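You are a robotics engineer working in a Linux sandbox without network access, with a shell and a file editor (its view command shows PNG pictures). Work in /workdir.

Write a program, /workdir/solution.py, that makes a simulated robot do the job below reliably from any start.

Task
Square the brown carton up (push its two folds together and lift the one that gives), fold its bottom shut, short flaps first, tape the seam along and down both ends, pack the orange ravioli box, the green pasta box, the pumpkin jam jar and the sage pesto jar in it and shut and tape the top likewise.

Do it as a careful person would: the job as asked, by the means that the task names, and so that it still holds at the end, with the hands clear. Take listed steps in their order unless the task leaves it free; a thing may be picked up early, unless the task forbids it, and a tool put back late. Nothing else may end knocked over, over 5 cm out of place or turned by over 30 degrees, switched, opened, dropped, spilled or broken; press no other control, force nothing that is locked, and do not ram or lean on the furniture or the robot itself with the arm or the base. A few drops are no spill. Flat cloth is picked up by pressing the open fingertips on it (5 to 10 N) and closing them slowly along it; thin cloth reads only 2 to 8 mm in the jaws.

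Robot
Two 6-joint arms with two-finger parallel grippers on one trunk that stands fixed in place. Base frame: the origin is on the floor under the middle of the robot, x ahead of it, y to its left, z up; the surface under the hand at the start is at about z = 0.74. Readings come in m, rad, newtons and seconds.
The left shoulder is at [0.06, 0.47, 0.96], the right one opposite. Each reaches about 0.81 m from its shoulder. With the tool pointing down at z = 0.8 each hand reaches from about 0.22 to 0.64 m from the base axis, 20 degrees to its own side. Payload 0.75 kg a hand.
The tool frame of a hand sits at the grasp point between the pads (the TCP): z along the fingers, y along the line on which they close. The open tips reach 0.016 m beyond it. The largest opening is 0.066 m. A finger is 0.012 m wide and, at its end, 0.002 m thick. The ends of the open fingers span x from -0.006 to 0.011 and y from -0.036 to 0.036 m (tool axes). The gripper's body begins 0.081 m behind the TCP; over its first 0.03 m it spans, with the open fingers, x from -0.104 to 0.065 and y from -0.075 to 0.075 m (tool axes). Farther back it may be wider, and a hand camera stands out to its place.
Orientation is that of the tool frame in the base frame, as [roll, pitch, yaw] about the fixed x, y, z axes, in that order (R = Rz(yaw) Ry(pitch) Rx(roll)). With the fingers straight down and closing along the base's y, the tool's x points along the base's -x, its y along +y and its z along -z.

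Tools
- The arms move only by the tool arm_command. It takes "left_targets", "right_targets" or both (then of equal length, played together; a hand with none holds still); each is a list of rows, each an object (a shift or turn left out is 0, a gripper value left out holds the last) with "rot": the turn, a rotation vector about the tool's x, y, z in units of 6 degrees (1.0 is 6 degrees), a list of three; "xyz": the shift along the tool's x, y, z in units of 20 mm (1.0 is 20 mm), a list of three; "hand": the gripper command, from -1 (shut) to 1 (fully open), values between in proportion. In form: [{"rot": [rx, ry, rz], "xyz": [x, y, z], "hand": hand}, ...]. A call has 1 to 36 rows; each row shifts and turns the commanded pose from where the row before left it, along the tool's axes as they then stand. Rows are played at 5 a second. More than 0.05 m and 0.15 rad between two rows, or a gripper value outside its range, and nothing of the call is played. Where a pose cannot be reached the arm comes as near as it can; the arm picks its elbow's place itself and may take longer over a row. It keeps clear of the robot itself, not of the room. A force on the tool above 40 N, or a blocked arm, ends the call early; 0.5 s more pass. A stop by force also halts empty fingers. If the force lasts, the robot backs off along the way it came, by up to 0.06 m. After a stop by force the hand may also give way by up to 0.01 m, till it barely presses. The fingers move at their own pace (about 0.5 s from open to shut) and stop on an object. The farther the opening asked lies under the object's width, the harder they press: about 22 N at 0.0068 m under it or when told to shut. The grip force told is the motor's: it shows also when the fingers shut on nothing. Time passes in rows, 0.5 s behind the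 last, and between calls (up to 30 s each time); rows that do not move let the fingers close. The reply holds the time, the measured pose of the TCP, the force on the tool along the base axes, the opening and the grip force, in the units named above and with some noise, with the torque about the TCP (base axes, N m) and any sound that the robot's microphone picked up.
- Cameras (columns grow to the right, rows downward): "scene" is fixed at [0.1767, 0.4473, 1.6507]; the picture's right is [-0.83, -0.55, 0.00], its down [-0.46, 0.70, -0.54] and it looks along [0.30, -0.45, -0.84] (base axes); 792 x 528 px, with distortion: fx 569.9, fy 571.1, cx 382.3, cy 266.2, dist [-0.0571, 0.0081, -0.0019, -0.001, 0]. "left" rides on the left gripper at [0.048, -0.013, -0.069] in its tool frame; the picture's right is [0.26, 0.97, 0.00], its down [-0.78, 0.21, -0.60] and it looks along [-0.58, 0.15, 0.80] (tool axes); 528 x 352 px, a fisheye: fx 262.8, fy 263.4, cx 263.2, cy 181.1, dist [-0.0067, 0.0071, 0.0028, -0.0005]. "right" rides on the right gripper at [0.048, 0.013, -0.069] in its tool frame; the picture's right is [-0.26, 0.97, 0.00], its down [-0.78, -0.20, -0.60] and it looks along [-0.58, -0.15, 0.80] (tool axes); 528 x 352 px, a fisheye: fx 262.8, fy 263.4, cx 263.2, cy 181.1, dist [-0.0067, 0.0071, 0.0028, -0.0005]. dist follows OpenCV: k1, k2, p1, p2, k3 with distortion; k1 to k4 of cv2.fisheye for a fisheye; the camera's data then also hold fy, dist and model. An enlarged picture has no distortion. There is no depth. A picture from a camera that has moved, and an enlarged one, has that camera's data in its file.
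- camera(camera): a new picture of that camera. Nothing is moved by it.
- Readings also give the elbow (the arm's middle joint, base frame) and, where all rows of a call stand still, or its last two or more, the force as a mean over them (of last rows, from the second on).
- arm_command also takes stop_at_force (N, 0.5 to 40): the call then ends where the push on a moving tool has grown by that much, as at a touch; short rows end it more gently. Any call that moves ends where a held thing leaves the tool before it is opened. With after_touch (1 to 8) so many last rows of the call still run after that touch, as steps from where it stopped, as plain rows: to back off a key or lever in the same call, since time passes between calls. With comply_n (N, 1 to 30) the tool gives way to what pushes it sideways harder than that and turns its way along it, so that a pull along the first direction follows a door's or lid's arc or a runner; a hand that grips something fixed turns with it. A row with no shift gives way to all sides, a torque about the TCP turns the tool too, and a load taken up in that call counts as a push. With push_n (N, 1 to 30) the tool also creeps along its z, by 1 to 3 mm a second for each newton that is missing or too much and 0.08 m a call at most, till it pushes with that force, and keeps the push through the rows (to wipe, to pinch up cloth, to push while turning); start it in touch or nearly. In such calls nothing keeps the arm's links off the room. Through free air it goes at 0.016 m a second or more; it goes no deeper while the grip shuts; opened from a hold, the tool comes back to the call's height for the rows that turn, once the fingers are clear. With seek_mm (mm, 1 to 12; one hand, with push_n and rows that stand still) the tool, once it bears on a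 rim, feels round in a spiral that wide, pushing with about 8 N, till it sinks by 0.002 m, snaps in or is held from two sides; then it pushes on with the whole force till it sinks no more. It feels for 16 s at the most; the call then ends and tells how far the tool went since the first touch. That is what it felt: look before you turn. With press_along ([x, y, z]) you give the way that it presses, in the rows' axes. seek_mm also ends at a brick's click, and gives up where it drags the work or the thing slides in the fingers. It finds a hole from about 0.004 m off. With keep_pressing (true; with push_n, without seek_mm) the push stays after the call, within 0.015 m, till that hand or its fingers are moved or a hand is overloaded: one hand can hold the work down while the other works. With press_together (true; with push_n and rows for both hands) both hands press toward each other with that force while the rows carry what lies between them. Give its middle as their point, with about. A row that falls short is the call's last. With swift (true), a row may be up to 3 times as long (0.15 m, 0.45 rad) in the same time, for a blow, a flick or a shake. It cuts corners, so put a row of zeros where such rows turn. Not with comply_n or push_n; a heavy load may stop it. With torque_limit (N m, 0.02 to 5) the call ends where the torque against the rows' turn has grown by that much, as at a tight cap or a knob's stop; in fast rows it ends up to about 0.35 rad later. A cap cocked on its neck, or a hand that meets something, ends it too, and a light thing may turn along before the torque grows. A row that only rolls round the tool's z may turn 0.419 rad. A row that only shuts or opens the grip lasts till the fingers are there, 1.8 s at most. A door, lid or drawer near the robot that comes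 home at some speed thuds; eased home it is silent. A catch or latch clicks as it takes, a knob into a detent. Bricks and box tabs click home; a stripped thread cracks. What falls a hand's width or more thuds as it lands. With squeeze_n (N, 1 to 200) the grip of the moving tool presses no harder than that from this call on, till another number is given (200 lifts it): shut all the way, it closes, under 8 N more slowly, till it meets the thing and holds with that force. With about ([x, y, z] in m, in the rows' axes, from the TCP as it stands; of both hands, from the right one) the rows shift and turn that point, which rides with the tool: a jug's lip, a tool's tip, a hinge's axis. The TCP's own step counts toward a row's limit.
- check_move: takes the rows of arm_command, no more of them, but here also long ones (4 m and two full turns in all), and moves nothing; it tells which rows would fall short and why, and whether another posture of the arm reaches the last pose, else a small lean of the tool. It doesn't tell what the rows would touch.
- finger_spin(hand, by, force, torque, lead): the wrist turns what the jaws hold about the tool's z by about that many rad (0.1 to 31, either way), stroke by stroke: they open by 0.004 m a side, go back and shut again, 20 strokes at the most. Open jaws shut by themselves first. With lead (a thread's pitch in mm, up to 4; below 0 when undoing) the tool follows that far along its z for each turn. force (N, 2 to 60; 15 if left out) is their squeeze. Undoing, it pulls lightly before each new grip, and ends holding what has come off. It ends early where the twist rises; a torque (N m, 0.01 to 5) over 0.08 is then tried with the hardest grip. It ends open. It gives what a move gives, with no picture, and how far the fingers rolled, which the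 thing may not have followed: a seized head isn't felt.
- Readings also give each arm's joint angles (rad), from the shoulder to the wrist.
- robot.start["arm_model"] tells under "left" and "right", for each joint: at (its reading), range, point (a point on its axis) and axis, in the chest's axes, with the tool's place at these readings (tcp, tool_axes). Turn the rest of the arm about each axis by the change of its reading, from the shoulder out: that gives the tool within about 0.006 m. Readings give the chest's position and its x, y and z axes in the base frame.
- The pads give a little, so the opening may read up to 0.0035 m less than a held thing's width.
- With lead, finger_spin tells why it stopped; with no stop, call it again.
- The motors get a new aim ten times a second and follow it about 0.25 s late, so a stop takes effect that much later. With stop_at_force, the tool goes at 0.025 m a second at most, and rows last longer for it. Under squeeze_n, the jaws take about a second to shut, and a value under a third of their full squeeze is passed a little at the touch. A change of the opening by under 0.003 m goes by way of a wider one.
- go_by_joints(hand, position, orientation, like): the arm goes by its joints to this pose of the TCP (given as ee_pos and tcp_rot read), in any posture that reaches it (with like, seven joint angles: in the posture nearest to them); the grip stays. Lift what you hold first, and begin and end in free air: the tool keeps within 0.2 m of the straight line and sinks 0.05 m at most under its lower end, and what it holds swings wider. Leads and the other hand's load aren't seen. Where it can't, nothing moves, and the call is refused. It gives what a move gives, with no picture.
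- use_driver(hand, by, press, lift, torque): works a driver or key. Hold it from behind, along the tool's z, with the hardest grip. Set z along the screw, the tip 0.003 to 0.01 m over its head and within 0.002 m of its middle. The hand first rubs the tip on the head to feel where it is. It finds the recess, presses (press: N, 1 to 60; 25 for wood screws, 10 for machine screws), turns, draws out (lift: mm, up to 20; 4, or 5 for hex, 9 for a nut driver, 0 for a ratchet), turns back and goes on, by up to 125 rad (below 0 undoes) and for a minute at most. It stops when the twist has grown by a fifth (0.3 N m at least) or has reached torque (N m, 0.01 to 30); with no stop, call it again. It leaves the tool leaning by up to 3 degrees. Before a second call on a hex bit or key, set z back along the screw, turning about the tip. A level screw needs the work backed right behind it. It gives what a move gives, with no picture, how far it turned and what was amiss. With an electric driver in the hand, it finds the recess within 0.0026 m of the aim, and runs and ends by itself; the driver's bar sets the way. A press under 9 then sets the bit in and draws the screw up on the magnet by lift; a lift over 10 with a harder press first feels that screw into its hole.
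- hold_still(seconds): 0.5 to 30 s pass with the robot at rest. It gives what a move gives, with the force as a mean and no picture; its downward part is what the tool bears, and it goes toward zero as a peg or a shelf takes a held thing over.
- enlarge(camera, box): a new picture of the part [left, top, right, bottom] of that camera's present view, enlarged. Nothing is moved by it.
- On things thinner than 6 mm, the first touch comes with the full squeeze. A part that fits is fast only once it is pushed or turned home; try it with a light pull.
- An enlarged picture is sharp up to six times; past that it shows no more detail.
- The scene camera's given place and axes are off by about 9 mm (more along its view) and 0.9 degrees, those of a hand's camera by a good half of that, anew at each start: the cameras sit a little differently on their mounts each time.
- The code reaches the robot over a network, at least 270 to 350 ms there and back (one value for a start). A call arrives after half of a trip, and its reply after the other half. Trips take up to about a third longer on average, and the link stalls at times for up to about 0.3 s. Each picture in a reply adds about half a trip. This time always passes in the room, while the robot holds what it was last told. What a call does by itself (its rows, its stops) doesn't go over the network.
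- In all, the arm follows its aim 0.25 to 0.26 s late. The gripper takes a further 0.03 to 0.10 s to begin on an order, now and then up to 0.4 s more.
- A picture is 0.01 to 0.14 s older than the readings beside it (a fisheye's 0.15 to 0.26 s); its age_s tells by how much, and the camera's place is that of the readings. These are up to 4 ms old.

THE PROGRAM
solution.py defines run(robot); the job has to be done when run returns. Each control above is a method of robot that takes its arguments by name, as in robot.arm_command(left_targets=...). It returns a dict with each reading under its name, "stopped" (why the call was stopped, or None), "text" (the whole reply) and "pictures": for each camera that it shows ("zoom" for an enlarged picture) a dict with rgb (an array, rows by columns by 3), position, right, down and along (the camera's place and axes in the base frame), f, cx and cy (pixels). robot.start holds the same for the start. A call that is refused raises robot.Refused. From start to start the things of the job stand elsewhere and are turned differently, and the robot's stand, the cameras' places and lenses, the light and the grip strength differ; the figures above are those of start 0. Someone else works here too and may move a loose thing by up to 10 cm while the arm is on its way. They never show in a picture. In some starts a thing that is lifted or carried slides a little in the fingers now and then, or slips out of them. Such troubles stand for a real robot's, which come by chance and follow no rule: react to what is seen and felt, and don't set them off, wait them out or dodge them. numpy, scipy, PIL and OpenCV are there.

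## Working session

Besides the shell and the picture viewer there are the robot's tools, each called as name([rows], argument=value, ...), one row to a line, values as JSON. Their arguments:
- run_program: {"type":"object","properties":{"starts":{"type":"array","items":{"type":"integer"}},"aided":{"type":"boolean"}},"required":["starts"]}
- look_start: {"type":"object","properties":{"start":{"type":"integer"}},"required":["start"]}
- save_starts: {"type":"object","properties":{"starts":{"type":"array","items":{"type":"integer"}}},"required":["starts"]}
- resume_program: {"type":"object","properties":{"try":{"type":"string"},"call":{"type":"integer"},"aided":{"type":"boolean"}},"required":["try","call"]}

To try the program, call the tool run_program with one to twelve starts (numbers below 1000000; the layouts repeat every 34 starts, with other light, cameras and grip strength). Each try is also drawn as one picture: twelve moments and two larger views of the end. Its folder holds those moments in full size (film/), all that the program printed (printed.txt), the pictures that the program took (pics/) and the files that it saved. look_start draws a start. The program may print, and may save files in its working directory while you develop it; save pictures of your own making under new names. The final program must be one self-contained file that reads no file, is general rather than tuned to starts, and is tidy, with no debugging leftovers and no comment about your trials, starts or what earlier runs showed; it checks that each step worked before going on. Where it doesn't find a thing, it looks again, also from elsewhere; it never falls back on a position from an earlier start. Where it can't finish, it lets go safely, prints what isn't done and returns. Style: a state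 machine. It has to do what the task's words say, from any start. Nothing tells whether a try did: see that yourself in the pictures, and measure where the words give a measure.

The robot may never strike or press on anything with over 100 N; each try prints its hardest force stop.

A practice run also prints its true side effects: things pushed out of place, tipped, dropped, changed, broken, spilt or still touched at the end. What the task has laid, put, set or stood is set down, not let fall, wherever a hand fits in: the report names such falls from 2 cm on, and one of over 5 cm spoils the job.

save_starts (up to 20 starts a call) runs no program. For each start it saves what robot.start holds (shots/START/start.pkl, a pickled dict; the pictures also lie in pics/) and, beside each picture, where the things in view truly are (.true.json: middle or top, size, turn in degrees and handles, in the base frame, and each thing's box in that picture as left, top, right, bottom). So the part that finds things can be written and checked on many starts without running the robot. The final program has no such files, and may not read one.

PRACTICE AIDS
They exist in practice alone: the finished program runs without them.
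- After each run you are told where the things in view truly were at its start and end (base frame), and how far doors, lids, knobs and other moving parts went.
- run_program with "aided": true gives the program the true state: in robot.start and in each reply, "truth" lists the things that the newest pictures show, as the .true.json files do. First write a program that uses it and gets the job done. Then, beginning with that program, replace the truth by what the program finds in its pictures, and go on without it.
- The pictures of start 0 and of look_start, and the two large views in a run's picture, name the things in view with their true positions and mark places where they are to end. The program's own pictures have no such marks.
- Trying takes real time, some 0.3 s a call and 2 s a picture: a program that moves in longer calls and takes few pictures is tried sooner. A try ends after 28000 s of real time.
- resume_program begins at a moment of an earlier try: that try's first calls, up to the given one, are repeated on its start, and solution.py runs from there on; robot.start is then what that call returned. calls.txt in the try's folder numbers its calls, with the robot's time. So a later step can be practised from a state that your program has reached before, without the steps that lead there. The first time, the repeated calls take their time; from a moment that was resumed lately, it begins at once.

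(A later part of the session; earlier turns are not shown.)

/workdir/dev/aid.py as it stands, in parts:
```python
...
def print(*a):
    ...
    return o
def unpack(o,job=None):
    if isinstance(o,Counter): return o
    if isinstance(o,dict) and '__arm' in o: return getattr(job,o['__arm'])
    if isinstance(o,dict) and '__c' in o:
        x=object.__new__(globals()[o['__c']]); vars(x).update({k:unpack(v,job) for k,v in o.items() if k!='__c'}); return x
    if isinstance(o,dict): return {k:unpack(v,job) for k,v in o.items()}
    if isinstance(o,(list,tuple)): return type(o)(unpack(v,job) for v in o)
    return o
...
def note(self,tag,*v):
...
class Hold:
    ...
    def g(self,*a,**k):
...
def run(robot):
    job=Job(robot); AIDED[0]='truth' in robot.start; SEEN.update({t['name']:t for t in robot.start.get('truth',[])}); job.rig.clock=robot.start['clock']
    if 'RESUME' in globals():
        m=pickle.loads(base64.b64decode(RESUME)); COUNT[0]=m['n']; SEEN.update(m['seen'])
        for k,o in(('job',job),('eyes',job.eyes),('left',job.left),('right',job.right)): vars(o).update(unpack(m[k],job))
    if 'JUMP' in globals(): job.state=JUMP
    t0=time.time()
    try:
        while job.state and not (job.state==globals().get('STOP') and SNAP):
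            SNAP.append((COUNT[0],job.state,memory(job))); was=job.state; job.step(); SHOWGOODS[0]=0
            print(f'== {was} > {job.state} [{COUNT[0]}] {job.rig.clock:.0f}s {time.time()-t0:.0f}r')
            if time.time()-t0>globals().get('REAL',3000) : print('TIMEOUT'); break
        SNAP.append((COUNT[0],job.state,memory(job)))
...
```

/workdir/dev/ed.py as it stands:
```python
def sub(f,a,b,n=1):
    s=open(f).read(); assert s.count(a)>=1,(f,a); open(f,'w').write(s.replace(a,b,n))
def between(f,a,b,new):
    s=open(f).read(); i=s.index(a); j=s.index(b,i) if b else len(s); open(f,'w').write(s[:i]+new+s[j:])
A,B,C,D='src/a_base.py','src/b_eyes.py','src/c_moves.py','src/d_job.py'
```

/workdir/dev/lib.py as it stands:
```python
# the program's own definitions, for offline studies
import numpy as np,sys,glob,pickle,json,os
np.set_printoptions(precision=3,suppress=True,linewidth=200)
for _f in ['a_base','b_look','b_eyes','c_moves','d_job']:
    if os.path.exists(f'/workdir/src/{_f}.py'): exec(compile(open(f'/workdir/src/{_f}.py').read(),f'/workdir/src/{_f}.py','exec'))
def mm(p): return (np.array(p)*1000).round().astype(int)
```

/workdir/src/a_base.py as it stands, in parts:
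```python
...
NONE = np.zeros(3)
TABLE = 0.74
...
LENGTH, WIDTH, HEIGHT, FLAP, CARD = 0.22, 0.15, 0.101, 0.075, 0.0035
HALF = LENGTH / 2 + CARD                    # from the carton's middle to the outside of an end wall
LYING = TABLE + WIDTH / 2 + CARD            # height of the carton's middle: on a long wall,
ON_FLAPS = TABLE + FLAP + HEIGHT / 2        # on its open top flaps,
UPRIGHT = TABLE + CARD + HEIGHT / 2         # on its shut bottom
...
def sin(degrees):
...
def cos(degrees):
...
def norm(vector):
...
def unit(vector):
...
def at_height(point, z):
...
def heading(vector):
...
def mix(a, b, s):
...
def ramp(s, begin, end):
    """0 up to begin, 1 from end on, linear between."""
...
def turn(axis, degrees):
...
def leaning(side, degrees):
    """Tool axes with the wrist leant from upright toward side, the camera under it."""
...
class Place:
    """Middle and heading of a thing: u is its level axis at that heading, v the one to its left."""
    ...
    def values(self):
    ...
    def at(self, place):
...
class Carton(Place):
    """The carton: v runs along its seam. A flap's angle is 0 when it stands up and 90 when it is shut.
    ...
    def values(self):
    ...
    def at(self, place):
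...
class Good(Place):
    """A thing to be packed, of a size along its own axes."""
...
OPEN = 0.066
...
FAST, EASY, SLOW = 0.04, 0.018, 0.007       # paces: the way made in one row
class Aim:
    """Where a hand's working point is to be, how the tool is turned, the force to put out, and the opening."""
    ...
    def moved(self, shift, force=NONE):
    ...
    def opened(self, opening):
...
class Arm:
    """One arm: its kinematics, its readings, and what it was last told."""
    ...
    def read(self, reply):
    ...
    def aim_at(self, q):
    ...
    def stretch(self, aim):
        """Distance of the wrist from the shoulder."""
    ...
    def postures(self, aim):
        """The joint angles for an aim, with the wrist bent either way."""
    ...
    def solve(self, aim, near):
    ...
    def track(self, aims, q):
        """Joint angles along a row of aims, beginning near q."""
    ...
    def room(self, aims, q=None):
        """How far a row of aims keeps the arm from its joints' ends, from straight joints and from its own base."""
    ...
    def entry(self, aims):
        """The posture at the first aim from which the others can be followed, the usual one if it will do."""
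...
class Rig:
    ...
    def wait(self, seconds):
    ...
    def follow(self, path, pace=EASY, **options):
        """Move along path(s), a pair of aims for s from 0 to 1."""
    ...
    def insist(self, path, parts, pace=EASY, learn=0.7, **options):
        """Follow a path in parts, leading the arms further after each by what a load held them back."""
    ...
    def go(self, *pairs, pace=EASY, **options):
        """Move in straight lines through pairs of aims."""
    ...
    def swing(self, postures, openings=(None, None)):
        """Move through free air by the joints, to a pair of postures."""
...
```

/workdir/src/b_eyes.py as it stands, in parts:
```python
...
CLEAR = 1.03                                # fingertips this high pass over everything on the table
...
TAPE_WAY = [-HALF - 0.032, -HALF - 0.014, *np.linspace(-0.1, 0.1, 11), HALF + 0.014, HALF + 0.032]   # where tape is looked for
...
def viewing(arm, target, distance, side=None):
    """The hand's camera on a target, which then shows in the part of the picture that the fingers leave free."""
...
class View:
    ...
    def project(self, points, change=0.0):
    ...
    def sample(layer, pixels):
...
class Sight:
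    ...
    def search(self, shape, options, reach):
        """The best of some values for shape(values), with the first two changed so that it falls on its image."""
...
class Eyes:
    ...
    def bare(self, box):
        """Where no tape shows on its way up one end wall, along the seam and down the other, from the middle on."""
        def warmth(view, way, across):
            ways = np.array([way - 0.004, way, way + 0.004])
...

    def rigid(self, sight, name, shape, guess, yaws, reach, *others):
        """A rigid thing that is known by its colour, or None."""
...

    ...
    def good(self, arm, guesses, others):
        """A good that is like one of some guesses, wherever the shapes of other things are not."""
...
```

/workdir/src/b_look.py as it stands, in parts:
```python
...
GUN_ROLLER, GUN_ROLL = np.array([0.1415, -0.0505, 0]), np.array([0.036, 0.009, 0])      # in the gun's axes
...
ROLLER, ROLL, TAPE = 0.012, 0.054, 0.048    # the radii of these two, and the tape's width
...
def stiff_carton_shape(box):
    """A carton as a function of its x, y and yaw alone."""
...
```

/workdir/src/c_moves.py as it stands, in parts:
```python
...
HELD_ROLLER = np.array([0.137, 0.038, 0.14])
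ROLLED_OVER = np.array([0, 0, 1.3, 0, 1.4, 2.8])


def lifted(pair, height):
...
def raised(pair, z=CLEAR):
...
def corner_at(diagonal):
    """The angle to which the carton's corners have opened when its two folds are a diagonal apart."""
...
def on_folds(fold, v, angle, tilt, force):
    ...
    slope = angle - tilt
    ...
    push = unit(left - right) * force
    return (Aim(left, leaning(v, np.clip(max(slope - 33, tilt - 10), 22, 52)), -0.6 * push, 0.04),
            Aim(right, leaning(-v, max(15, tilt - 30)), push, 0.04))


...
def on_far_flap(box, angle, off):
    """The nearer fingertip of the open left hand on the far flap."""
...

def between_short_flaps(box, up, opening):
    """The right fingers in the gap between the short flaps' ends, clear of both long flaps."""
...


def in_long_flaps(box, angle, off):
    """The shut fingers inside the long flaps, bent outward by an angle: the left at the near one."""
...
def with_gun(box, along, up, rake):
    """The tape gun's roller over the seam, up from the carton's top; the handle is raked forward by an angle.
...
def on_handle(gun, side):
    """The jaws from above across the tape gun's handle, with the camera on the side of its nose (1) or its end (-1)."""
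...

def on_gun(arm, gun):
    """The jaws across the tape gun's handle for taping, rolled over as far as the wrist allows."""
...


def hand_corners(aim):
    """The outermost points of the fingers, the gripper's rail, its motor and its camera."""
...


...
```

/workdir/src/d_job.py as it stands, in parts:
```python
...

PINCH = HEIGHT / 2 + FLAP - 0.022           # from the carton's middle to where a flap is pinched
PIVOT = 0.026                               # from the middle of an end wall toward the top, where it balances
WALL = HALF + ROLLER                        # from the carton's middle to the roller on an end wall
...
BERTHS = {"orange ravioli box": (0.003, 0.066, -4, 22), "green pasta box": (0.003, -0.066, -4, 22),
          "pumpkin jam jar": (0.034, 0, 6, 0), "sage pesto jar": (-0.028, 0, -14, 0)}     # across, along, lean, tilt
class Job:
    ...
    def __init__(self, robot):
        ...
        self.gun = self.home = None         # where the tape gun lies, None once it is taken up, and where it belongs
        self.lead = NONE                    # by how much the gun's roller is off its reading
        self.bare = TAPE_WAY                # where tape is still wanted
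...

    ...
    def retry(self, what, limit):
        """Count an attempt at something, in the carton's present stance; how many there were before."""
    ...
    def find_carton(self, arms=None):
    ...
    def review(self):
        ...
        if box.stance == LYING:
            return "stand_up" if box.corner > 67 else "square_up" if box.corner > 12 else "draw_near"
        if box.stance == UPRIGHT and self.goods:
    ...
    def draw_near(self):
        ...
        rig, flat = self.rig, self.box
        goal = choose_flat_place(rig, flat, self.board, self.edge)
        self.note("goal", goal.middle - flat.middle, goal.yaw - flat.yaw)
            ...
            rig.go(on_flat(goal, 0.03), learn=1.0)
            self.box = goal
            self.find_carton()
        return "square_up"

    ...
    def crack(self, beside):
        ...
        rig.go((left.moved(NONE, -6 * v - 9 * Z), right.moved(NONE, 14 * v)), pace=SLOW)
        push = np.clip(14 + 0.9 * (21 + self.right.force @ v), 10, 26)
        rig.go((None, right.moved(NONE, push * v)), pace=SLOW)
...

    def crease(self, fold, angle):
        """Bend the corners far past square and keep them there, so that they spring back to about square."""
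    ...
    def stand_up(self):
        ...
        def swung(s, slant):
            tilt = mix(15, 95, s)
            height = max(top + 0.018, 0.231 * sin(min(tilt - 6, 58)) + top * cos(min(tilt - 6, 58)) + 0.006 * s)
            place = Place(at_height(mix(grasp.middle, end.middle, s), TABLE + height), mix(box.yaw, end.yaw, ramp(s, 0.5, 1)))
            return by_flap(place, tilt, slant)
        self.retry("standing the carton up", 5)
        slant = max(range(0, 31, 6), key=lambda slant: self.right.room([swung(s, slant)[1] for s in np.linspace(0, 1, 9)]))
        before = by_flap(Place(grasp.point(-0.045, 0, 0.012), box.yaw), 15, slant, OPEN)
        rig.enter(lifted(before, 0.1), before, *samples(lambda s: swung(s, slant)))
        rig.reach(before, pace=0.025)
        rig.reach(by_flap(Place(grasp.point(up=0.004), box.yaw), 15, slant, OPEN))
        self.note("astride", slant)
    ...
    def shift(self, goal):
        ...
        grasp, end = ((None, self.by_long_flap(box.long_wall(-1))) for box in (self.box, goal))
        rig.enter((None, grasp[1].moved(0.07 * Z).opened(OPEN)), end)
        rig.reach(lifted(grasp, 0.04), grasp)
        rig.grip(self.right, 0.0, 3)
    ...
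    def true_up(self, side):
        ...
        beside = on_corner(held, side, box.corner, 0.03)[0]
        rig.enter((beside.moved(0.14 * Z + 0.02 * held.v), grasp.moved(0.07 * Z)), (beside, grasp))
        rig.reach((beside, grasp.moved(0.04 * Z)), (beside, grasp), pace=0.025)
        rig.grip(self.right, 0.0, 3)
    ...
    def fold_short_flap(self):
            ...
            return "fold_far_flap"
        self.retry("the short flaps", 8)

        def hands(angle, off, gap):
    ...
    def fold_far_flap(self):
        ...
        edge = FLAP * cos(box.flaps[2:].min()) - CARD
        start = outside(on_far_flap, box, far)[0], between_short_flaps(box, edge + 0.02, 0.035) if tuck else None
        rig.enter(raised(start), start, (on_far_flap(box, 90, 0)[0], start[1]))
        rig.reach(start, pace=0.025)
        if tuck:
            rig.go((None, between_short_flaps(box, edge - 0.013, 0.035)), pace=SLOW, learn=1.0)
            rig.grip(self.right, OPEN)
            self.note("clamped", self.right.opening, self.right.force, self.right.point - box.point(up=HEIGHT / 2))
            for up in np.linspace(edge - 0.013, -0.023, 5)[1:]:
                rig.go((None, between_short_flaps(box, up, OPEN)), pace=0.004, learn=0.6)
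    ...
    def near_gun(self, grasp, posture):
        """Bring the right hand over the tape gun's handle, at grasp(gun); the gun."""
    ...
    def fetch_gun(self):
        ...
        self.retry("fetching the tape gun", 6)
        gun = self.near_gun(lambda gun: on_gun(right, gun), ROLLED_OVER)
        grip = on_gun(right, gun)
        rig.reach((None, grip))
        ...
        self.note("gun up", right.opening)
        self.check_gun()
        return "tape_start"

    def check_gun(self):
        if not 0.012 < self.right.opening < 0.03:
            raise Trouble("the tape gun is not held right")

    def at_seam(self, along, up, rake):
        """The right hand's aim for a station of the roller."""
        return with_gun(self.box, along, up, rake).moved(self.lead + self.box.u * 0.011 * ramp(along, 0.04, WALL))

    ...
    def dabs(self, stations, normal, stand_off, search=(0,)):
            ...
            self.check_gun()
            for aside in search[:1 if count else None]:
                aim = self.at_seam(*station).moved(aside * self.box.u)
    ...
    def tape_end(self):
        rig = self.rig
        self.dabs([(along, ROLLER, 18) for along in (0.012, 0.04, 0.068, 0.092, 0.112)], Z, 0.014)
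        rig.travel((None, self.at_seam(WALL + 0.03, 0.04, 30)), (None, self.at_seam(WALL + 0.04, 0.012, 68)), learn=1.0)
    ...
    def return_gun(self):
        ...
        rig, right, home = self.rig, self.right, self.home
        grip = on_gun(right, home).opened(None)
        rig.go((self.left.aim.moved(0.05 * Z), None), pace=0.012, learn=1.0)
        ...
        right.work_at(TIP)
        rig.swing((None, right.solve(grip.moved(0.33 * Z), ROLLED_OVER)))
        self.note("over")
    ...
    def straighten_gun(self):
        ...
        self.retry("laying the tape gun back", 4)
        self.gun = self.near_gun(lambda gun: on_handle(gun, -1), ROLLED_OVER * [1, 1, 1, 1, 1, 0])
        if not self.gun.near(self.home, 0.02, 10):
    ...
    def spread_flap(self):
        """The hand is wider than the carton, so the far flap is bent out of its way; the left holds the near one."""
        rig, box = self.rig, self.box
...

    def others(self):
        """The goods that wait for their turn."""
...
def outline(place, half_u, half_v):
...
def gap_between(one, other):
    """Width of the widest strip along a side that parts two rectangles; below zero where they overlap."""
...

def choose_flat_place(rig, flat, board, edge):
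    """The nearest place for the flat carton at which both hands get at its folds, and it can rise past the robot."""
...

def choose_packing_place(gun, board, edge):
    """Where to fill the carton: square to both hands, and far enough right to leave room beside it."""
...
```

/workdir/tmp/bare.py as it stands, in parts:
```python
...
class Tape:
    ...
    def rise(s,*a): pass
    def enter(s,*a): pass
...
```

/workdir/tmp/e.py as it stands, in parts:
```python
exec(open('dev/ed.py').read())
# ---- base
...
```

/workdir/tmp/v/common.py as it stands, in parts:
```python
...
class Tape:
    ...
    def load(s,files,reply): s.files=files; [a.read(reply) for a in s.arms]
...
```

```bash
cd /workdir && cp -r src src_061 && cat > tmp/e1.py <<'E'
exec(open('dev/ed.py').read())
# tape check
between(B,'''        def warmth(view, way, across):''','''    def rigid(''','''        def shade(way, across):
            view = sight.views[int(way < 0)]
            spots = [seen.point(side * u, np.clip(s, -HALF, HALF), HEIGHT / 2 + CARD - max(0, abs(s) - HALF))
                     for side in (1, -1) for u in across for s in (way - 0.004, way, way + 0.004)]
            return np.median([view.sample(layer, view.project(np.array(spots))) for layer in (view.warm, view.light)], axis=1)
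        rig = self.rig
        rig.rise(CLEAR)
        rig.enter([viewing(arm, box.point(0, 0.06 * arm.side, HEIGHT / 2), 0.37, arm.side * Y) for arm in rig.arms])
        sight = self.sight(rig.arms)
        seen = self.rigid(sight, "carton", stiff_carton_shape(box), box, [0], 15) or box
        contrasts = [np.abs(shade(way, (0.009, 0.013, 0.017)) - shade(way, (0.036, 0.045, 0.054))).sum() for way in TAPE_WAY]
        self.dbg = contrasts
        return [way for way, contrast in zip(TAPE_WAY, contrasts) if contrast < (0.11 if abs(way) > HALF else 0.25)]

''')
# folds
sub(C,'''    return (Aim(left, leaning(v, np.clip(max(slope - 33, tilt - 10), 22, 52)), -0.6 * push, 0.04),
            Aim(right, leaning(-v, max(15, tilt - 30)), push, 0.04))''','''    return (Aim(left, leaning(v, np.clip(max(slope - 25, tilt - 10), 27, 52)), -0.6 * push, 0.04),
            Aim(right, leaning(-v, max(mix(21, 15, ramp(angle, 20, 50)), tilt - 30)), push, 0.04))''')
between(D,'''        push = np.clip(14 + 0.9''','''    def crease(''','''        rig.go((None, right.moved(NONE, 20 * v)), pace=SLOW)
        self.note("span", self.left.point - left.point, self.right.point - right.point, self.left.force, self.right.force)
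        span = (self.left.point - self.right.point) @ v
        right = right.moved(v * ((self.right.point - right.point) @ v))

        def lifting(height, push):
            point = right.point + Z * height + v * (span - np.sqrt(span ** 2 - height ** 2))
            return None, Aim(point, right.axes, push * unit(left.point - point))

        def given():
            return span - norm(self.left.point - self.right.point)
        if self.left.point[2] < left.point[2] + 0.003 and rig.go(*[lifting(up, 25) for up in (0, 0.03, 0.06, 0.095)], pace=0.004):
            self.note("given", given(), self.left.force, self.right.force)
            for push in (32, 39):
                if given() < 0.022:
                    rig.go(lifting(0.1, push), pace=0.004)
                    self.note("more", given(), self.left.force, self.right.force)
            if given() > 0.013 and self.left.point[2] < left.point[2] + 0.006:
                return at_height(self.left.point, left.point[2] + 0.001), corner_at(LENGTH + WIDTH - given())
            rig.go((left, lifting(0.05, 14)[1]), pace=SLOW)
        rig.go(*[(left, lifting(0.005, push)[1]) for push in (10, -10)], pace=SLOW)
        return None, None

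''')
sub(D,'"square_up" if box.corner > 12 else','"square_up" if box.corner > 30 else')
sub(D,'goal = choose_flat_place(rig, flat, self.board, self.edge)','goal = choose_flat_place(rig, flat, self.board, self.goods.values(), self.gun, self.edge)')
sub(D,'''            self.box = goal
            self.find_carton()
        return "square_up"''','''            self.box, self.suspects = goal, [Carton(goal, LYING, 2)] * int(flat.corner > 8)
            self.find_carton()
        return "square_up"''')
between(D,'def choose_flat_place','def choose_packing_place','''def choose_flat_place(rig, flat, board, goods, gun, edge):
    """The nearest place for the flat carton at which both hands get at its folds, and it can rise past the robot."""
    board = outline(board, 0.1, 0.15)
    goods = [outline(good, *good.size[:2] / 2) for good in goods]
    gun = [outline(Place(gun.point(*GUN_ROLL), gun.yaw), ROLL, ROLL), outline(Place(gun.point(0, -0.03), gun.yaw), 0.154, 0.033)]

    def reach(place):
        left = rig.left.stretch(Aim(at_height(place.point(0, 0.2), TABLE), leaning(place.v, 24)))
        right = rig.right.stretch(Aim(at_height(place.point(0, -0.2), TABLE), leaning(-place.v, 21)))
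        return (norm(place.middle - flat.middle) + 0.002 * abs(place.yaw - flat.yaw) + 5 * max(0, left - 0.54)
                + 2 * max(0, 0.29 - right) + 0.015 * max(0, place.yaw - 18) + 3 * max(0, edge + 0.07 - place.middle[0])
                + 6 * max(0, 0.19 - outline(place, 0.126, 0.185)[:, 0].min()))

    def cost(place):
        carton = outline(place, 0.126, 0.185)
        tip, left, right = (outline(Place(place.point(0, along), place.yaw), *half) for along, half in (
            (0.185, (0.02, 0.02)), (0.23, (0.04, 0.045)), (-0.225, (0.04, 0.04))))
        return (reach(place) + 6 * max(0, 0.02 - gap_between(carton, board), 0.015 - gap_between(tip, board))
                + 4 * max(0, *[0.004 - gap_between(left, good) for good in goods])
                + 6 * max(0, *[0.008 - gap_between(room, part) for room in (carton, right) for part in gun]))
    others = [Place(flat.middle + [x, y, 0], flat.yaw + yaw) for x in np.arange(-0.09, 0.061, 0.015)
              for y in np.arange(-0.075, 0.121, 0.015) for yaw in range(-24, 31, 6)]
    best = min(sorted(others, key=reach)[:600], key=cost)
    return flat.at(best) if cost(best) < cost(flat) - 0.04 else flat


''')
# stand up
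sub(D,'FLAP - 0.022 ','FLAP - 0.034 ')
sub(D,'''            height = max(top + 0.018, 0.231 * sin(min(tilt - 6, 58)) + top * cos(min(tilt - 6, 58)) + 0.006 * s)''','''            slope = min(tilt - 6, 56)
            height = max(top + 0.018, (PINCH + HEIGHT / 2 + FLAP + 0.002) * sin(slope) + top * cos(slope) + 0.006 * s)''')
sub(D,'''        self.retry("standing the carton up", 5)''','''        droop = (0, 0.02, -0.015)[self.retry("standing the carton up", 6) % 3]''')
sub(D,'grasp.point(-0.045, 0, 0.012)','grasp.point(-0.057, 0, 0.015 - droop)')
sub(D,'grasp.point(up=0.004)','grasp.point(up=0.002 - droop)')
sub(D,'rig.enter((None, grasp[1].moved(0.07 * Z).opened(OPEN)), end)\n        rig.reach(lifted(grasp, 0.04), grasp)','rig.enter((None, grasp[1].moved(0.08 * Z).opened(OPEN)), end)\n        rig.reach(lifted(grasp, 0.05), grasp)')
sub(D,'grasp.moved(0.07 * Z)), (beside, grasp))\n        rig.reach((beside, grasp.moved(0.04 * Z))','grasp.moved(0.08 * Z)), (beside, grasp))\n        rig.reach((beside, grasp.moved(0.05 * Z))')
# bent far flap
sub(D,'''        self.retry("the short flaps", 8)
''','''        if 6 < box.flaps[1] < 28:
            return "spread_flap"
        self.retry("the short flaps", 8)
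''')
between(D,'''        """The hand is wider than the carton, so the far flap''','''    def others(''','''        """Bend the far flap outward, far over if the hand is to get into the carton; the left holds the near one."""
        rig, box = self.rig, self.box
        self.retry("spreading the far flap", 5)
        first, last = -box.flaps[1] - 5, 105 if box.stance == UPRIGHT and self.goods else 25
        start = in_long_flaps(box, -box.flaps[0], -CARD / 2)[0].opened(OPEN), in_long_flaps(box, first, 0.018)[1]
        rig.enter(raised(start), start, (start[0], in_long_flaps(box, last, 0)[1]))
        rig.reach(lifted(start, 0.04), start, pace=0.025)
        rig.grip(self.left, 0.0, 4)
        rig.insist(lambda s: (None, in_long_flaps(box, mix(first, last, ramp(s, 0.1, 1)), mix(0.018, 0.002, ramp(s, 0, 0.2)))[1]),
                   4, 0.009)
        self.note("spread")
        rig.wait(6)
        rig.follow(lambda s: (None, in_long_flaps(box, last * mix(1, 0.45, s), 0.002 + 0.02 * s * s)[1]), 0.012, learn=1.0)
        rig.grip(self.left, 0.04)
        box.flaps[1] = 0.55 * (box.flaps[1] - last)
        return "review"

''')
# stop for re-closing
sub(C,'''def between_short_flaps(''','''def on_near_wall(box):
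    """Both right fingertips as a stop for the near wall."""
    return Aim(box.point(-WIDTH / 2 - CARD - 0.008, 0.045, 0.02), leaning(-box.u, 31), opening=OPEN)


def between_short_flaps(''')
sub(D,'''between_short_flaps(box, edge + 0.02, 0.035) if tuck else None
        rig.enter(raised(start), start, (on_far_flap(box, 90, 0)[0], start[1]))
        rig.reach(start, pace=0.025)
        if tuck:''','''(between_short_flaps(box, edge + 0.02, 0.035) if tuck
                                                    else on_near_wall(box).moved(-0.02 * box.u))
        rig.enter(raised(start), start, (on_far_flap(box, 90, 0)[0], start[1]))
        rig.reach(start, pace=0.025)
        if not tuck:
            rig.go((None, on_near_wall(box)), pace=SLOW, learn=0.7)
        else:''')
sub(D,'''        if tuck:
            rig.grip(self.right, 0.03)
''','''        if tuck:
            rig.grip(self.right, 0.03)
        else:
            rig.go((None, start[1]), pace=SLOW)
''')
# tape search
sub(D,'for aside in search[:1 if count else None]:','for aside in search[:1 if count and (normal @ Z == 0 or station[0] > 0.08) else None]:')
sub(D,'(0.012, 0.04, 0.068, 0.092, 0.112)], Z, 0.014)','(0.012, 0.04, 0.068, 0.092, 0.112)], Z, 0.014, (0, 0.014, -0.014))')
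# gun
sub(C,'''ROLLED_OVER = np.array([0, 0, 1.3, 0, 1.4, 2.8])
''','')
between(C,'def on_gun(','def hand_corners','''def rolled_over(way):
    """The right arm's posture over the tape gun, with the wrist rolled one way (1), the other (-1) or not (0)."""
    return np.array([0.14, 0.22, 1.05, 0, 1.87, 2.8 * way])


def on_gun(arm, gun, way):
    """The jaws across the tape gun's handle for taping, rolled over as far as the wrist allows."""
    aim = on_handle(gun, 1)
    beyond = max(0, way * arm.solve(aim, rolled_over(way))[5] - 3.0)
    return Aim(aim.point, turn(Z, way * np.degrees(beyond)) @ aim.axes, opening=0.05)


''')
sub(D,'''        self.lead = NONE                    # by''','''        self.way = 1                        # which way the wrist is rolled over to take the gun
        self.lead = NONE                    # by''')
sub(D,'''        gun = self.near_gun(lambda gun: on_gun(right, gun), ROLLED_OVER)
        grip = on_gun(right, gun)''','''        self.way = np.sign(right.postures(on_handle(self.gun, 1))[0][5])
        gun = self.near_gun(lambda gun: on_gun(right, gun, self.way), rolled_over(self.way))
        grip = on_gun(right, gun, self.way)''')
sub(D,'''        self.check_gun()
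        return "tape_start"
''','''        self.check_gun()
        if self.way < 0:
            self.roll_gun(1)
        return "tape_start"

    def roll_gun(self, way):
        """Roll the wrist over, out at the side where the hanging gun has room."""
        for roll in (self.right.planned[5], rolled_over(way)[5]):
            self.rig.swing((None, np.append(rolled_over(way)[:5], roll)))
''')
sub(D,'grip = on_gun(right, home).opened(None)','grip = on_gun(right, home, self.way).opened(None)')
sub(D,'''        rig.swing((None, right.solve(grip.moved(0.33 * Z), ROLLED_OVER)))''','''        if self.way < 0:
            self.roll_gun(-1)
        rig.swing((None, right.solve(grip.moved(0.33 * Z), rolled_over(self.way))))''')
sub(D,'ROLLED_OVER * [1, 1, 1, 1, 1, 0]','rolled_over(0)')
E
python3 tmp/e1.py && grep -n ROLLED_OVER src/* dev/aid.py dev/fake*.py; cat > tmp/t.py <<'E'
exec(open('dev/lib.py').read())
r=Arm('right'); q=r.postures(Aim([0.42,-0.52,1.09],leaning(-X,0)))[0]; print(q, r.aim_at(rolled_over(0)).point, r.aim_at(rolled_over(0)).axes[:,2])
r.work=HELD_ROLLER
for st in (ON_FLAPS,UPRIGHT):
  for sp in (Place([.355,-.15,0],43),Place([.395,-.17,0],38)):
    b=Carton(sp,st); A=[with_gun(b,*s) for s in ((-WALL - 0.04, 0.08, 0), (-WALL, -0.05, -55), (0, 0, 18), (WALL, 0, 68),(WALL + 0.045, 0.11, 20))]
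    print(r.track(A,r.entry(A[:4]))[[0,-1]].ravel())
E
python3 tmp/t.py; cat dev/fake.py | head -60; ls shots/3 shots/3/pics 2>/dev/null
```

```text
[-0.138  0.024  1.389  0.     1.729 -0.138] [ 0.467 -0.413  1.113] [ 0.002  0.    -1.   ]
[ 0.237 -0.005  1.302  0.37   1.187 -0.535  1.593  0.067  1.227 -0.847  1.361  0.636]
[ 0.163  0.046  1.24   0.359  1.193 -0.518  1.472  0.096  1.189 -0.832  1.342  0.607]
[ 0.237 -0.042  1.587  0.422  0.958 -0.644  1.593  0.028  1.517 -0.906  1.199  0.838]
[ 0.163  0.006  1.531  0.411  0.96  -0.625  1.472  0.055  1.483 -0.894  1.177  0.809]
# dry run of solution.py against a kinematic stand-in: fake.py START... | fake.py -r
import sys,glob,pickle,runpy,os,json,io,contextlib,numpy as np
sys.path.insert(0,'/workdir/dev'); import lib0 as L
from scipy.spatial.transform import Rotation as Rot
class Fake:
    class Refused(Exception): pass
    def __init__(s,a):
        log=[]
        if a=='-r':
            run,n=open('/workdir/tmp/resume').read().split(); log=[e for e in pickle.load(open(f"/workdir/{run}/log.pkl","rb"))["log"] if e[0]<=int(n)]; a=run.split('start')[-1]
        s.st=st=int(a); s.start=pickle.load(open(f'/workdir/shots/{st%34}/start.pkl','rb')); s.pics=dict(s.start['pictures']); s.T={}
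        for f in glob.glob(f'/workdir/shots/{st%34}/pics/*.true.json'): s.T.update({t['name']:t for t in json.load(open(f))['things']})
        for e in log: s.start.update(e[3]); s.T.update({t['name']:t for t in e[3].get('truth',[])})
        s.start['truth']=list(s.T.values()); s.r=dict(s.start); s.clock=0; s.n=0; s.said=set()
        s.P={h:(np.array(s.r[h+'_ee_pos']),Rot.from_euler('xyz',s.r[h+'_tcp_rot']).as_matrix()) for h in L.SIDES}
        s.q={h:np.array(s.r[h+'_joint angles'])[[0,1,3,4,5,6]] for h in L.SIDES}
    def reply(s,dt=0.4,**k):
        s.clock+=dt; r=dict(s.r,text='',stopped=None,clock=s.clock,pictures={}); r.update(k)
        for h in L.SIDES:
            r[h+'_ee_pos']=s.P[h][0].tolist(); r[h+'_tcp_rot']=Rot.from_matrix(s.P[h][1]).as_euler('xyz').tolist(); q=s.q[h].tolist(); r[h+'_joint angles']=q[:2]+[0]+q[2:]
        return r
    def say(s,key,*t):
        if key not in s.said: s.said.add(key); print('FAKE',s.st,*key,*t,file=sys.__stdout__)
    def arm_command(s,**k):
        s.n+=1; st=sys._getframe(1)
        while st and st.f_code.co_name!='step': st=st.f_back
        st=st.f_locals['self'].state if st else ''
        for i in range(36):
          for h in L.SIDES:
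            rows=k.get(h+'_targets',[])
            if i<len(rows):
                row=rows[i]; d=np.array(row['xyz'])*0.02; w=np.radians(6)*np.array(row['rot']); p,R=s.P[h]
                if 'hand' in row: s.r[h+'_grip_width']=max(0.051,(row['hand']+1)*0.033)
                if np.linalg.norm(d)>0.05 or np.linalg.norm(w)>0.15: s.say((st,h,'step'),d,w)
                s.P[h]=(p+R@d,R@L.rmat(w)); q=L.ik(h,*s.P[h],near=s.q[h])
                if L.reach(h,*s.P[h])>0.592: s.say((st,h,'reach'),round(L.reach(h,*s.P[h]),3),(s.P[h][0]*1000).round())
                if q is not None:
                    if L.margin(q)<0.03: s.say((st,h,'limit'),q.round(2))
                    if np.abs(q-s.q[h]).max()>0.6: s.say((st,h,'jump'),s.q[h].round(2),q.round(2))
                    s.q[h]=q
        return s.reply(0.85+0.2*max(len(k.get(h+'_targets',[])) for h in L.SIDES))
    def go_by_joints(s,hand,position,orientation,like):
        s.P[hand]=(np.array(position),Rot.from_euler('xyz',orientation).as_matrix()); s.q[hand]=np.delete(like,2); s.say((hand,'flip',s.n),s.q[hand].round(2)); return s.reply(4)
    def camera(s,camera): return s.reply(pictures={camera:s.pics[camera]})
    def enlarge(s,camera,box): return s.reply(pictures={'zoom':s.pics[camera]})
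    def hold_still(s,seconds): return s.reply(seconds)
os.chdir("/workdir/tmp"); import signal; signal.alarm(100)
for a in sys.argv[1:]:
    F=Fake(a); G=runpy.run_path('/workdir/solution.py')['run'].__globals__ if 0 else {}
    exec(compile(open('/workdir/solution.py').read().replace('raise Trouble(f"no succ','raise  Trouble(f"no succ').replace('raise Trouble(','str(').replace('if given > ','if 1 or given > '),'solution.py','exec'),G); exec(open('/workdir/dev/fake_eyes.py').read(),G); G['FAKE']=F
    with contextlib.redirect_stdout(io.StringIO()) as o: G['run'](F)
    print('FAKE',a,'done',round(F.clock),'s',F.n,'calls',open('out.txt').read().strip().split('\n')[-1][:60])
shots/3:
pics
start.pkl

shots/3/pics:
000_left.json
000_left.png
000_left.true.json
000_right.json
000_right.png
000_right.true.json
000_scene.json
000_scene.png
000_scene.true.json
```

```bash
cd /workdir && cat > tmp/e2.py <<'E'
exec(open('dev/ed.py').read())
between(D,'''        if self.way < 0:
            self.roll_gun(1)''','''    def check_gun''','''        return "tape_start"

''')
sub(D,'''        if self.way < 0:
            self.roll_gun(-1)
''','')
sub(C,'[0.14, 0.22, 1.05, 0, 1.87, 2.8 * way]','[0, 0, 1.3, 0, 1.4, 2.8 * way]')
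E
python3 tmp/e2.py && ./mk && sed -i "s/replace('if given > ','if 1 or given > ')/replace('if given() > ','if 1 or given() > ')/" dev/fake.py && python3 dev/fake.py 16 4 2>&1 | tail -20; cat > tmp/t.py <<'E'
exec(open('dev/lib.py').read())
import time
class R: pass
rig=R(); rig.left,rig.right=Arm('left'),Arm('right')
for st in range(34):
    T={}
    for f in glob.glob(f'/workdir/shots/{st}/pics/*.true.json'): T.update({t['name']:t for t in json.load(open(f))['things']})
    k=T['brown carton']; v=turn(Z,k['yaw'])@-X
    if v[1]<0: v=-v
    flat=Carton(Place(np.array(k['centre'])-0.075*v,heading(v)-90),LYING,2)
    board=Place(T['gift board']['centre'],T['gift board']['yaw']); g=T['red tape gun']; gun=Place(g['centre'],g['yaw'])
    goods=[Good(n,T[n]['centre'],T[n]['yaw']) for n in BERTHS if n in T]
    t=time.time(); edge=min(.31,flat.middle[0]-.15); p=choose_flat_place(rig,flat,board,goods,gun,edge)
    tip,left,right=(outline(Place(p.point(0,a),p.yaw),*h) for a,h in((0.185,(0.02,0.02)),(0.23,(0.04,0.045)),(-0.225,(0.04,0.04))))
    G=[outline(Place(gun.point(*GUN_ROLL), gun.yaw), ROLL, ROLL), outline(Place(gun.point(0, -0.03), gun.yaw), 0.154, 0.033)]
    print(st,mm(p.middle[:2]),round(p.yaw),'d',mm((p.middle-flat.middle)[:2]),round(p.yaw-flat.yaw),'gap',*mm([gap_between(tip,outline(board,.1,.15)),min(gap_between(left,outline(x,*x.size[:2]/2)) for x in goods),min(gap_between(right,x) for x in G)]),'s',*mm([rig.left.stretch(Aim(at_height(p.point(0,.2),TABLE),leaning(p.v,24))),rig.right.stretch(Aim(at_height(p.point(0,-.2),TABLE),leaning(-p.v,21)))]))
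print(time.time()-t)
E
python3 tmp/t.py | tr -s ' ' | paste - - | cut -c1-170
```

```text
FAKE 16 left flip 1328 [ 0.84  0.5   1.86 -1.07 -0.63  2.3 ]
FAKE 16 left flip 1338 [ 0.23 -0.48  2.01 -0.    1.61  0.23]
FAKE 16 done 3610 s 2366 calls == report > None [2377] 3610s 17r
FAKE 4 left flip 1328 [ 0.84  0.5   1.86 -1.07 -0.63  2.3 ]
FAKE 4 left flip 1338 [ 0.23 -0.48  2.01 -0.    1.61  0.23]
FAKE 4 done 3619 s 2366 calls == report > None [2377] 3619s 17rTraceback (most recent call last):
  File "/workdir/tmp/t.py", line 11, in <module>
    board=Place(T['gift board']['centre'],T['gift board']['yaw']); g=T['red tape gun']; gun=Place(g['centre'],g['yaw'])
                                                                     ~^^^^^^^^^^^^^^^^
KeyError: 'red tape gun'
```

```bash
cd /workdir && sed -i "s/    k=T\['brown carton'\]; v/    if 'red tape gun' not in T or 'gift board' not in T: continue\n    k=T['brown carton']; v/" tmp/t.py && python3 tmp/t.py | tr -s ' ' | paste - - | cut -c1-170
```

```text
33 [ 345 -224] 0 d [-60 0] 12 gap 64 33 8 s 497 288	0.5737104415893555
```

```bash
cd /workdir && cat > tmp/t.py <<'E'
exec(open('dev/lib.py').read())
src=open('dev/aid.py').read(); exec(src[src.index('def unpack'):src.index('def own')])
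class R: pass
rig=R(); rig.left,rig.right=Arm('left'),Arm('right')
for d in sorted(glob.glob('runs/061*')):
    m=unpack(pickle.loads(pickle.load(open(d+'/log.pkl','rb'))['snap'][1][2])['job']); flat,board,gun,goods,edge=m['box'],m['board'],m['gun'],list(m['goods'].values()),m['edge']
    p=choose_flat_place(rig,flat,board,goods,gun,edge)
    tip,left,right=(outline(Place(p.point(0,a),p.yaw),*h) for a,h in((0.185,(0.02,0.02)),(0.23,(0.04,0.045)),(-0.225,(0.04,0.04))))
    G=[outline(Place(gun.point(*GUN_ROLL), gun.yaw), ROLL, ROLL), outline(Place(gun.point(0, -0.03), gun.yaw), 0.154, 0.033)]
    print(d[-2:],mm(p.middle[:2]),round(p.yaw),'d',mm((p.middle-flat.middle)[:2]),round(p.yaw-flat.yaw),'gap',*mm([gap_between(tip,outline(board,.1,.15)),min(gap_between(left,outline(x,*x.size[:2]/2)) for x in goods),min(gap_between(right,x) for x in G)]),'s',*mm([rig.left.stretch(Aim(at_height(p.point(0,.2),TABLE),leaning(p.v,24))),rig.right.stretch(Aim(at_height(p.point(0,-.2),TABLE),leaning(-p.v,21)))]))
E
python3 tmp/t.py | tr -s ' '
```

```text
38 [ 416 -127] -15 d [-30 75] 0 gap 31 8 39 s 537 294
40 [ 390 -203] -8 d [ 15 -15] 6 gap 31 12 18 s 538 290
41 [ 422 -139] -12 d [0 0] -12 gap 64 15 10 s 534 311
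42 [ 445 -212] 3 d [-30 15] 6 gap 67 81 25 s 540 402
44 [ 333 -271] -1 d [ 30 -30] 12 gap 56 4 10 s 532 280
46 [ 338 -160] 4 d [ 0 15] -6 gap 81 55 18 s 431 298
47 [ 416 -129] 8 d [0 0] 0 gap 30 -6 5 s 445 402
49 [ 513 -109] 19 d [ 30 -15] 0 gap 33 6 15 s 472 555
50 [ 477 -186] 7 d [ 0 -15] 12 gap 32 -3 15 s 532 452
51 [ 492 -160] 14 d [15 30] 12 gap 74 29 11 s 504 503
52 [ 495 -121] 18 d [30 15] 6 gap 15 12 5 s 470 528
53 [ 339 -272] -3 d [-60 15] 24 gap 50 60 15 s 543 275
```

```bash
cd /workdir && sed -i "s/globals().get('REAL',3000)/globals().get('REAL',5200)/" dev/aid.py && echo 'REAL=650' > tmp/r.py && ./mk -s line_up tmp/r.py
```

```text
(no output)
```

run_program(starts=[38,40,41,44,46,47,50,51,52,53,54,55], aided=true)

```text
start 38: the program ran to its end; ended at 242 s after 84 calls; force stops 0; side effects: none; picture: runs/062_start38/film.png
truly, at the start (base frame, m): brown carton middle [0.47, -0.127, 0.742], turned -105.0 degrees; orange ravioli box middle [0.471, 0.219, 0.768], turned 102.0 degrees; brown carton inside top [0.427, -0.115, 0.818], turned -105.0 degrees; green pasta box middle [0.564, 0.238, 0.768], turned 102.0 degrees; pumpkin jam jar middle [0.677, 0.212, 0.772], turned 102.0 degrees; sage pesto jar middle [0.657, 0.307, 0.772], turned 102.0 degrees; gift board middle [0.574, 0.24, 0.744], turned 102.0 degrees; brown carton left bottom flap middle [0.397, -0.071, 0.748], turned to 0.0 degrees (shut 90.0, open 0.0); brown carton front bottom flap middle [0.384, -0.103, 0.742], turned to 0.0 degrees (shut 90.0, open 0.0); brown carton back bottom flap middle [0.345, -0.248, 0.751], turned to 0.0 degrees (shut 90.0, open 0.0); brown carton left wall middle [0.479, -0.093, 0.748], turned to 2.0 degrees (shut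 90.0, open 0.0); brown carton right bottom flap middle [0.339, -0.283, 0.744], turned to -0.0 degrees (shut 90.0, open 0.0); brown carton back wall middle [0.431, -0.271, 0.751], turned to 178.0 degrees (shut 90.0, open 0.0); brown carton left top flap middle [0.561, -0.115, 0.748], turned to 0.0 degrees (shut 90.0, open 0.0); brown carton right wall middle [0.421, -0.305, 0.744], turned to 2.0 degrees (shut 90.0, open 0.0); brown carton front top flap middle [0.555, -0.15, 0.742], turned to 0.0 degrees (shut 90.0, open 0.0)
truly, at the end (base frame, m): brown carton middle [0.316, -0.17, 0.866], turned -76.0 degrees; orange ravioli box middle [0.466, 0.222, 0.768], turned 101.0 degrees; brown carton inside top [0.39, -0.152, 0.911], turned -76.0 degrees; green pasta box middle [0.564, 0.238, 0.768], turned 102.0 degrees; pumpkin jam jar middle [0.676, 0.212, 0.772], turned 102.0 degrees; sage pesto jar middle [0.657, 0.306, 0.772], turned 102.0 degrees; brown carton left bottom flap middle [0.367, -0.064, 0.951], turned to 0.0 degrees (shut 90.0, open 0.0); brown carton front bottom flap middle [0.316, -0.17, 0.955], turned to 0.9 degrees (shut 90.0, open 0.0); brown carton right bottom flap middle [0.418, -0.281, 0.951], turned to 0.0 degrees (shut 90.0, open 0.0); brown carton left wall middle [0.367, -0.064, 0.866], turned to 74.3 degrees (shut 90.0, open 0.0); brown carton back bottom flap middle [0.469, -0.175, 0.955], turned to 0.7 degrees (shut 90.0, open 0.0); brown carton right wall middle [0.418, -0.281, 0.866], turned to 74.3 degrees (shut 90.0, open 0.0); brown carton left top flap middle [0.367, -0.064, 0.782], turned to 0.0 degrees (shut 90.0, open 0.0); brown carton back wall middle [0.469, -0.175, 0.866], turned to 105.7 degrees (shut 90.0, open 0.0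); brown carton front top flap middle [0.317, -0.17, 0.778], turned to 1.5 degrees (shut 90.0, open 0.0); brown carton right top flap middle [0.418, -0.281, 0.782], turned to -0.0 degrees (shut 90.0, open 0.0)
truly, parts that move: brown carton left bottom flap turns from 90 (shut) to 0 (open) degrees: 0 at the start, 0 to 0 on the way, 0 at the end; brown carton front bottom flap turns from 90 (shut) to 0 (open) degrees: 0 at the start, 0 to 1.1 on the way, 0.9 at the end; brown carton back bottom flap turns from 90 (shut) to 0 (open) degrees: 0 at the start, -10.3 to 4.8 on the way, 0.7 at the end; brown carton left wall turns from 90 (shut) to 0 (open) degrees: 2 at the start, 2 to 135 on the way, 74.3 at the end; brown carton right bottom flap turns from 90 (shut) to 0 (open) degrees: -0 at the start, -0 to -0 on the way, 0 at the end; brown carton back wall turns from 90 (shut) to 0 (open) degrees: 178 at the start, 45 to 178 on the way, 105.7 at the end; brown carton left top flap turns from 90 (shut) to 0 (open) degrees: 0 at the start, 0 to 0 on the way, 0 at the end; brown carton right wall turns from 90 (shut) to 0 (open) degrees: 2 at the start, 2 to 135 on the way, 74.3 at the end

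start 40: the program ran to its end; ended at 407 s after 121 calls; force stops 0; side effects: none; picture: runs/062_start40/film.png
truly, at the start (base frame, m): brown carton middle [0.398, -0.121, 0.742], turned -104.0 degrees; orange ravioli box middle [0.371, 0.139, 0.768], turned 132.0 degrees; brown carton inside top [0.354, -0.111, 0.818], turned -104.0 degrees; green pasta box middle [0.442, 0.202, 0.768], turned 132.0 degrees; pumpkin jam jar middle [0.552, 0.237, 0.772], turned 132.0 degrees; sage pesto jar middle [0.488, 0.308, 0.772], turned 132.0 degrees; brown carton left bottom flap middle [0.323, -0.067, 0.748], turned to 0.0 degrees (shut 90.0, open 0.0); brown carton front bottom flap middle [0.311, -0.1, 0.742], turned to 0.0 degrees (shut 90.0, open 0.0); brown carton left wall middle [0.406, -0.087, 0.748], turned to 2.0 degrees (shut 90.0, open 0.0); gift board middle [0.449, 0.209, 0.744], turned 132.0 degrees; brown carton back bottom flap middle [0.276, -0.246, 0.751], turned to 0.0 degrees (shut 90.0, open 0.0); brown carton left top flap middle [0.489, -0.107, 0.748], turned to 0.0 degrees (shut 90.0, open 0.0); brown carton back wall middle [0.362, -0.267, 0.751], turned to 178.0 degrees (shut 90.0, open 0.0); brown carton front top flap middle [0.484, -0.142, 0.742], turned to 0.0 degrees (shut 90.0, open 0.0); brown carton back top flap middle [0.449, -0.288, 0.751], turned to 0.0 degrees (shut 90.0, open 0.0)
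truly, at the end (base frame, m): brown carton middle [0.415, -0.109, 0.742], turned -97.0 degrees; orange ravioli box middle [0.375, 0.185, 0.768], turned 130.0 degrees; brown carton inside top [0.37, -0.104, 0.818], turned -97.0 degrees; green pasta box middle [0.449, 0.243, 0.768], turned 129.0 degrees; pumpkin jam jar middle [0.561, 0.273, 0.772], turned 129.0 degrees; sage pesto jar middle [0.5, 0.347, 0.772], turned 129.0 degrees; brown carton left bottom flap middle [0.334, -0.064, 0.748], turned to 0.0 degrees (shut 90.0, open 0.0); brown carton front bottom flap middle [0.326, -0.099, 0.742], turned to 0.1 degrees (shut 90.0, open 0.0); brown carton back bottom flap middle [0.309, -0.248, 0.751], turned to 0.0 degrees (shut 90.0, open 0.0); brown carton left wall middle [0.419, -0.074, 0.748], turned to 2.1 degrees (shut 90.0, open 0.0); brown carton back wall middle [0.397, -0.258, 0.751], turned to 177.9 degrees (shut 90.0, open 0.0); brown carton left top flap middle [0.503, -0.084, 0.749], turned to -0.2 degrees (shut 90.0, open 0.0)
truly, parts that move: brown carton left bottom flap turns from 90 (shut) to 0 (open) degrees: 0 at the start, 0 to 0 on the way, 0 at the end; brown carton front bottom flap turns from 90 (shut) to 0 (open) degrees: 0 at the start, 0 to 0.2 on the way, 0.1 at the end; brown carton left wall turns from 90 (shut) to 0 (open) degrees: 2 at the start, 2 to 64.1 on the way, 2.1 at the end; brown carton back bottom flap turns from 90 (shut) to 0 (open) degrees: 0 at the start, 0 to 0 on the way, 0 at the end; brown carton left top flap turns from 90 (shut) to 0 (open) degrees: 0 at the start, -0.2 to 0 on the way, -0.2 at the end; brown carton back wall turns from 90 (shut) to 0 (open) degrees: 178 at the start, 115.9 to 178 on the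 way, 177.9 at the end; brown carton front top flap turns from 90 (shut) to 0 (open) degrees: 0 at the start, 0 to 0.7 on the way, 0.4 at the end; brown carton back top flap turns from 90 (shut) to 0 (open) degrees: 0 at the start, 0 to 0 on the way, 0 at the end

start 41: the program ran to its end; ended at 585 s after 162 calls; force stops 0; side effects: none; picture: runs/062_start41/film.png
truly, at the start (base frame, m): brown carton middle [0.425, -0.06, 0.742], turned -90.0 degrees; orange ravioli box middle [0.363, 0.263, 0.768], turned 76.0 degrees; brown carton inside top [0.38, -0.06, 0.818], turned -90.0 degrees; green pasta box middle [0.455, 0.239, 0.768], turned 76.0 degrees; pumpkin jam jar middle [0.545, 0.167, 0.772], turned 76.0 degrees; sage pesto jar middle [0.569, 0.26, 0.772], turned 76.0 degrees; brown carton left bottom flap middle [0.34, -0.025, 0.748], turned to 0.0 degrees (shut 90.0, open 0.0); brown carton front bottom flap middle [0.336, -0.06, 0.742], turned to 0.0 degrees (shut 90.0, open 0.0); brown carton left wall middle [0.425, -0.025, 0.748], turned to 2.0 degrees (shut 90.0, open 0.0); brown carton back bottom flap middle [0.336, -0.21, 0.751], turned to 0.0 degrees (shut 90.0, open 0.0); brown carton back wall middle [0.425, -0.21, 0.751], turned to 178.0 degrees (shut 90.0, open 0.0); brown carton right bottom flap middle [0.34, -0.245, 0.744], turned to -0.0 degrees (shut 90.0, open 0.0); brown carton left top flap middle [0.51, -0.025, 0.748], turned to 0.0 degrees (shut 90.0, open 0.0); brown carton front top flap middle [0.514, -0.06, 0.742], turned to 0.0 degrees (shut 90.0, open 0.0); brown carton right wall middle [0.425, -0.245, 0.744], turned to 2.0 degrees (shut 90.0, open 0.0); brown carton back top flap middle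 [0.514, -0.21, 0.751], turned to 0.0 degrees (shut 90.0, open 0.0)
truly, at the end (base frame, m): orange ravioli box middle [0.376, 0.311, 0.768], turned 74.0 degrees; brown carton inside top [0.41, 0.08, 0.818], turned -106.0 degrees; green pasta box middle [0.467, 0.284, 0.768], turned 73.0 degrees; pumpkin jam jar middle [0.554, 0.208, 0.772], turned 73.0 degrees; sage pesto jar middle [0.582, 0.3, 0.772], turned 73.0 degrees; brown carton left wall middle [0.463, 0.102, 0.75], turned to 3.5 degrees (shut 90.0, open 0.0); brown carton left bottom flap middle [0.381, 0.126, 0.75], turned to -0.1 degrees (shut 90.0, open 0.0); brown carton left top flap middle [0.544, 0.077, 0.75], turned to -0.0 degrees (shut 90.0, open 0.0); brown carton front bottom flap middle [0.367, 0.093, 0.742], turned to 0.0 degrees (shut 90.0, open 0.0); gift board middle [0.477, 0.283, 0.744], turned 73.0 degrees; brown carton front top flap middle [0.538, 0.043, 0.742], turned to 0.2 degrees (shut 90.0, open 0.0); brown carton right wall middle [0.4, -0.11, 0.746], turned to 3.5 degrees (shut 90.0, open 0.0); brown carton back wall middle [0.41, -0.076, 0.755], turned to 176.5 degrees (shut 90.0, open 0.0); brown carton right top flap middle [0.482, -0.134, 0.746], turned to -0.0 degrees (shut 90.0, open 0.0); brown carton right bottom flap middle [0.319, -0.086, 0.747], turned to 0.3 degrees (shut 90.0, open 0.0); brown carton back top flap middle [0.495, -0.101, 0.755], turned to 0.1 degrees (shut 90.0, open 0.0)
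truly, parts that move: brown carton left bottom flap turns from 90 (shut) to 0 (open) degrees: 0 at the start, -0.2 to 1.1 on the way, -0.1 at the end; brown carton front bottom flap turns from 90 (shut) to 0 (open) degrees: 0 at the start, 0 to 0.1 on the way, 0 at the end; brown carton left wall turns from 90 (shut) to 0 (open) degrees: 2 at the start, 2 to 55.9 on the way, 3.5 at the end; brown carton back bottom flap turns from 90 (shut) to 0 (open) degrees: 0 at the start, 0 to 0 on the way, 0 at the end; brown carton back wall turns from 90 (shut) to 0 (open) degrees: 178 at the start, 124.1 to 178 on the way, 176.5 at the end; brown carton right bottom flap turns from 90 (shut) to 0 (open) degrees: -0 at the start, -0 to 0.3 on the way, 0.3 at the end; brown carton left top flap turns from 90 (shut) to 0 (open) degrees: 0 at the start, 0 to 0 on the way, -0 at the end; brown carton front top flap turns from 90 (shut) to 0 (open) degrees: 0 at the start, 0 to 0.6 on the way, 0.2 at the end

start 44: the program ran to its end; ended at 423 s after 124 calls; force stops 0; side effects: none; picture: runs/062_start44/film.png
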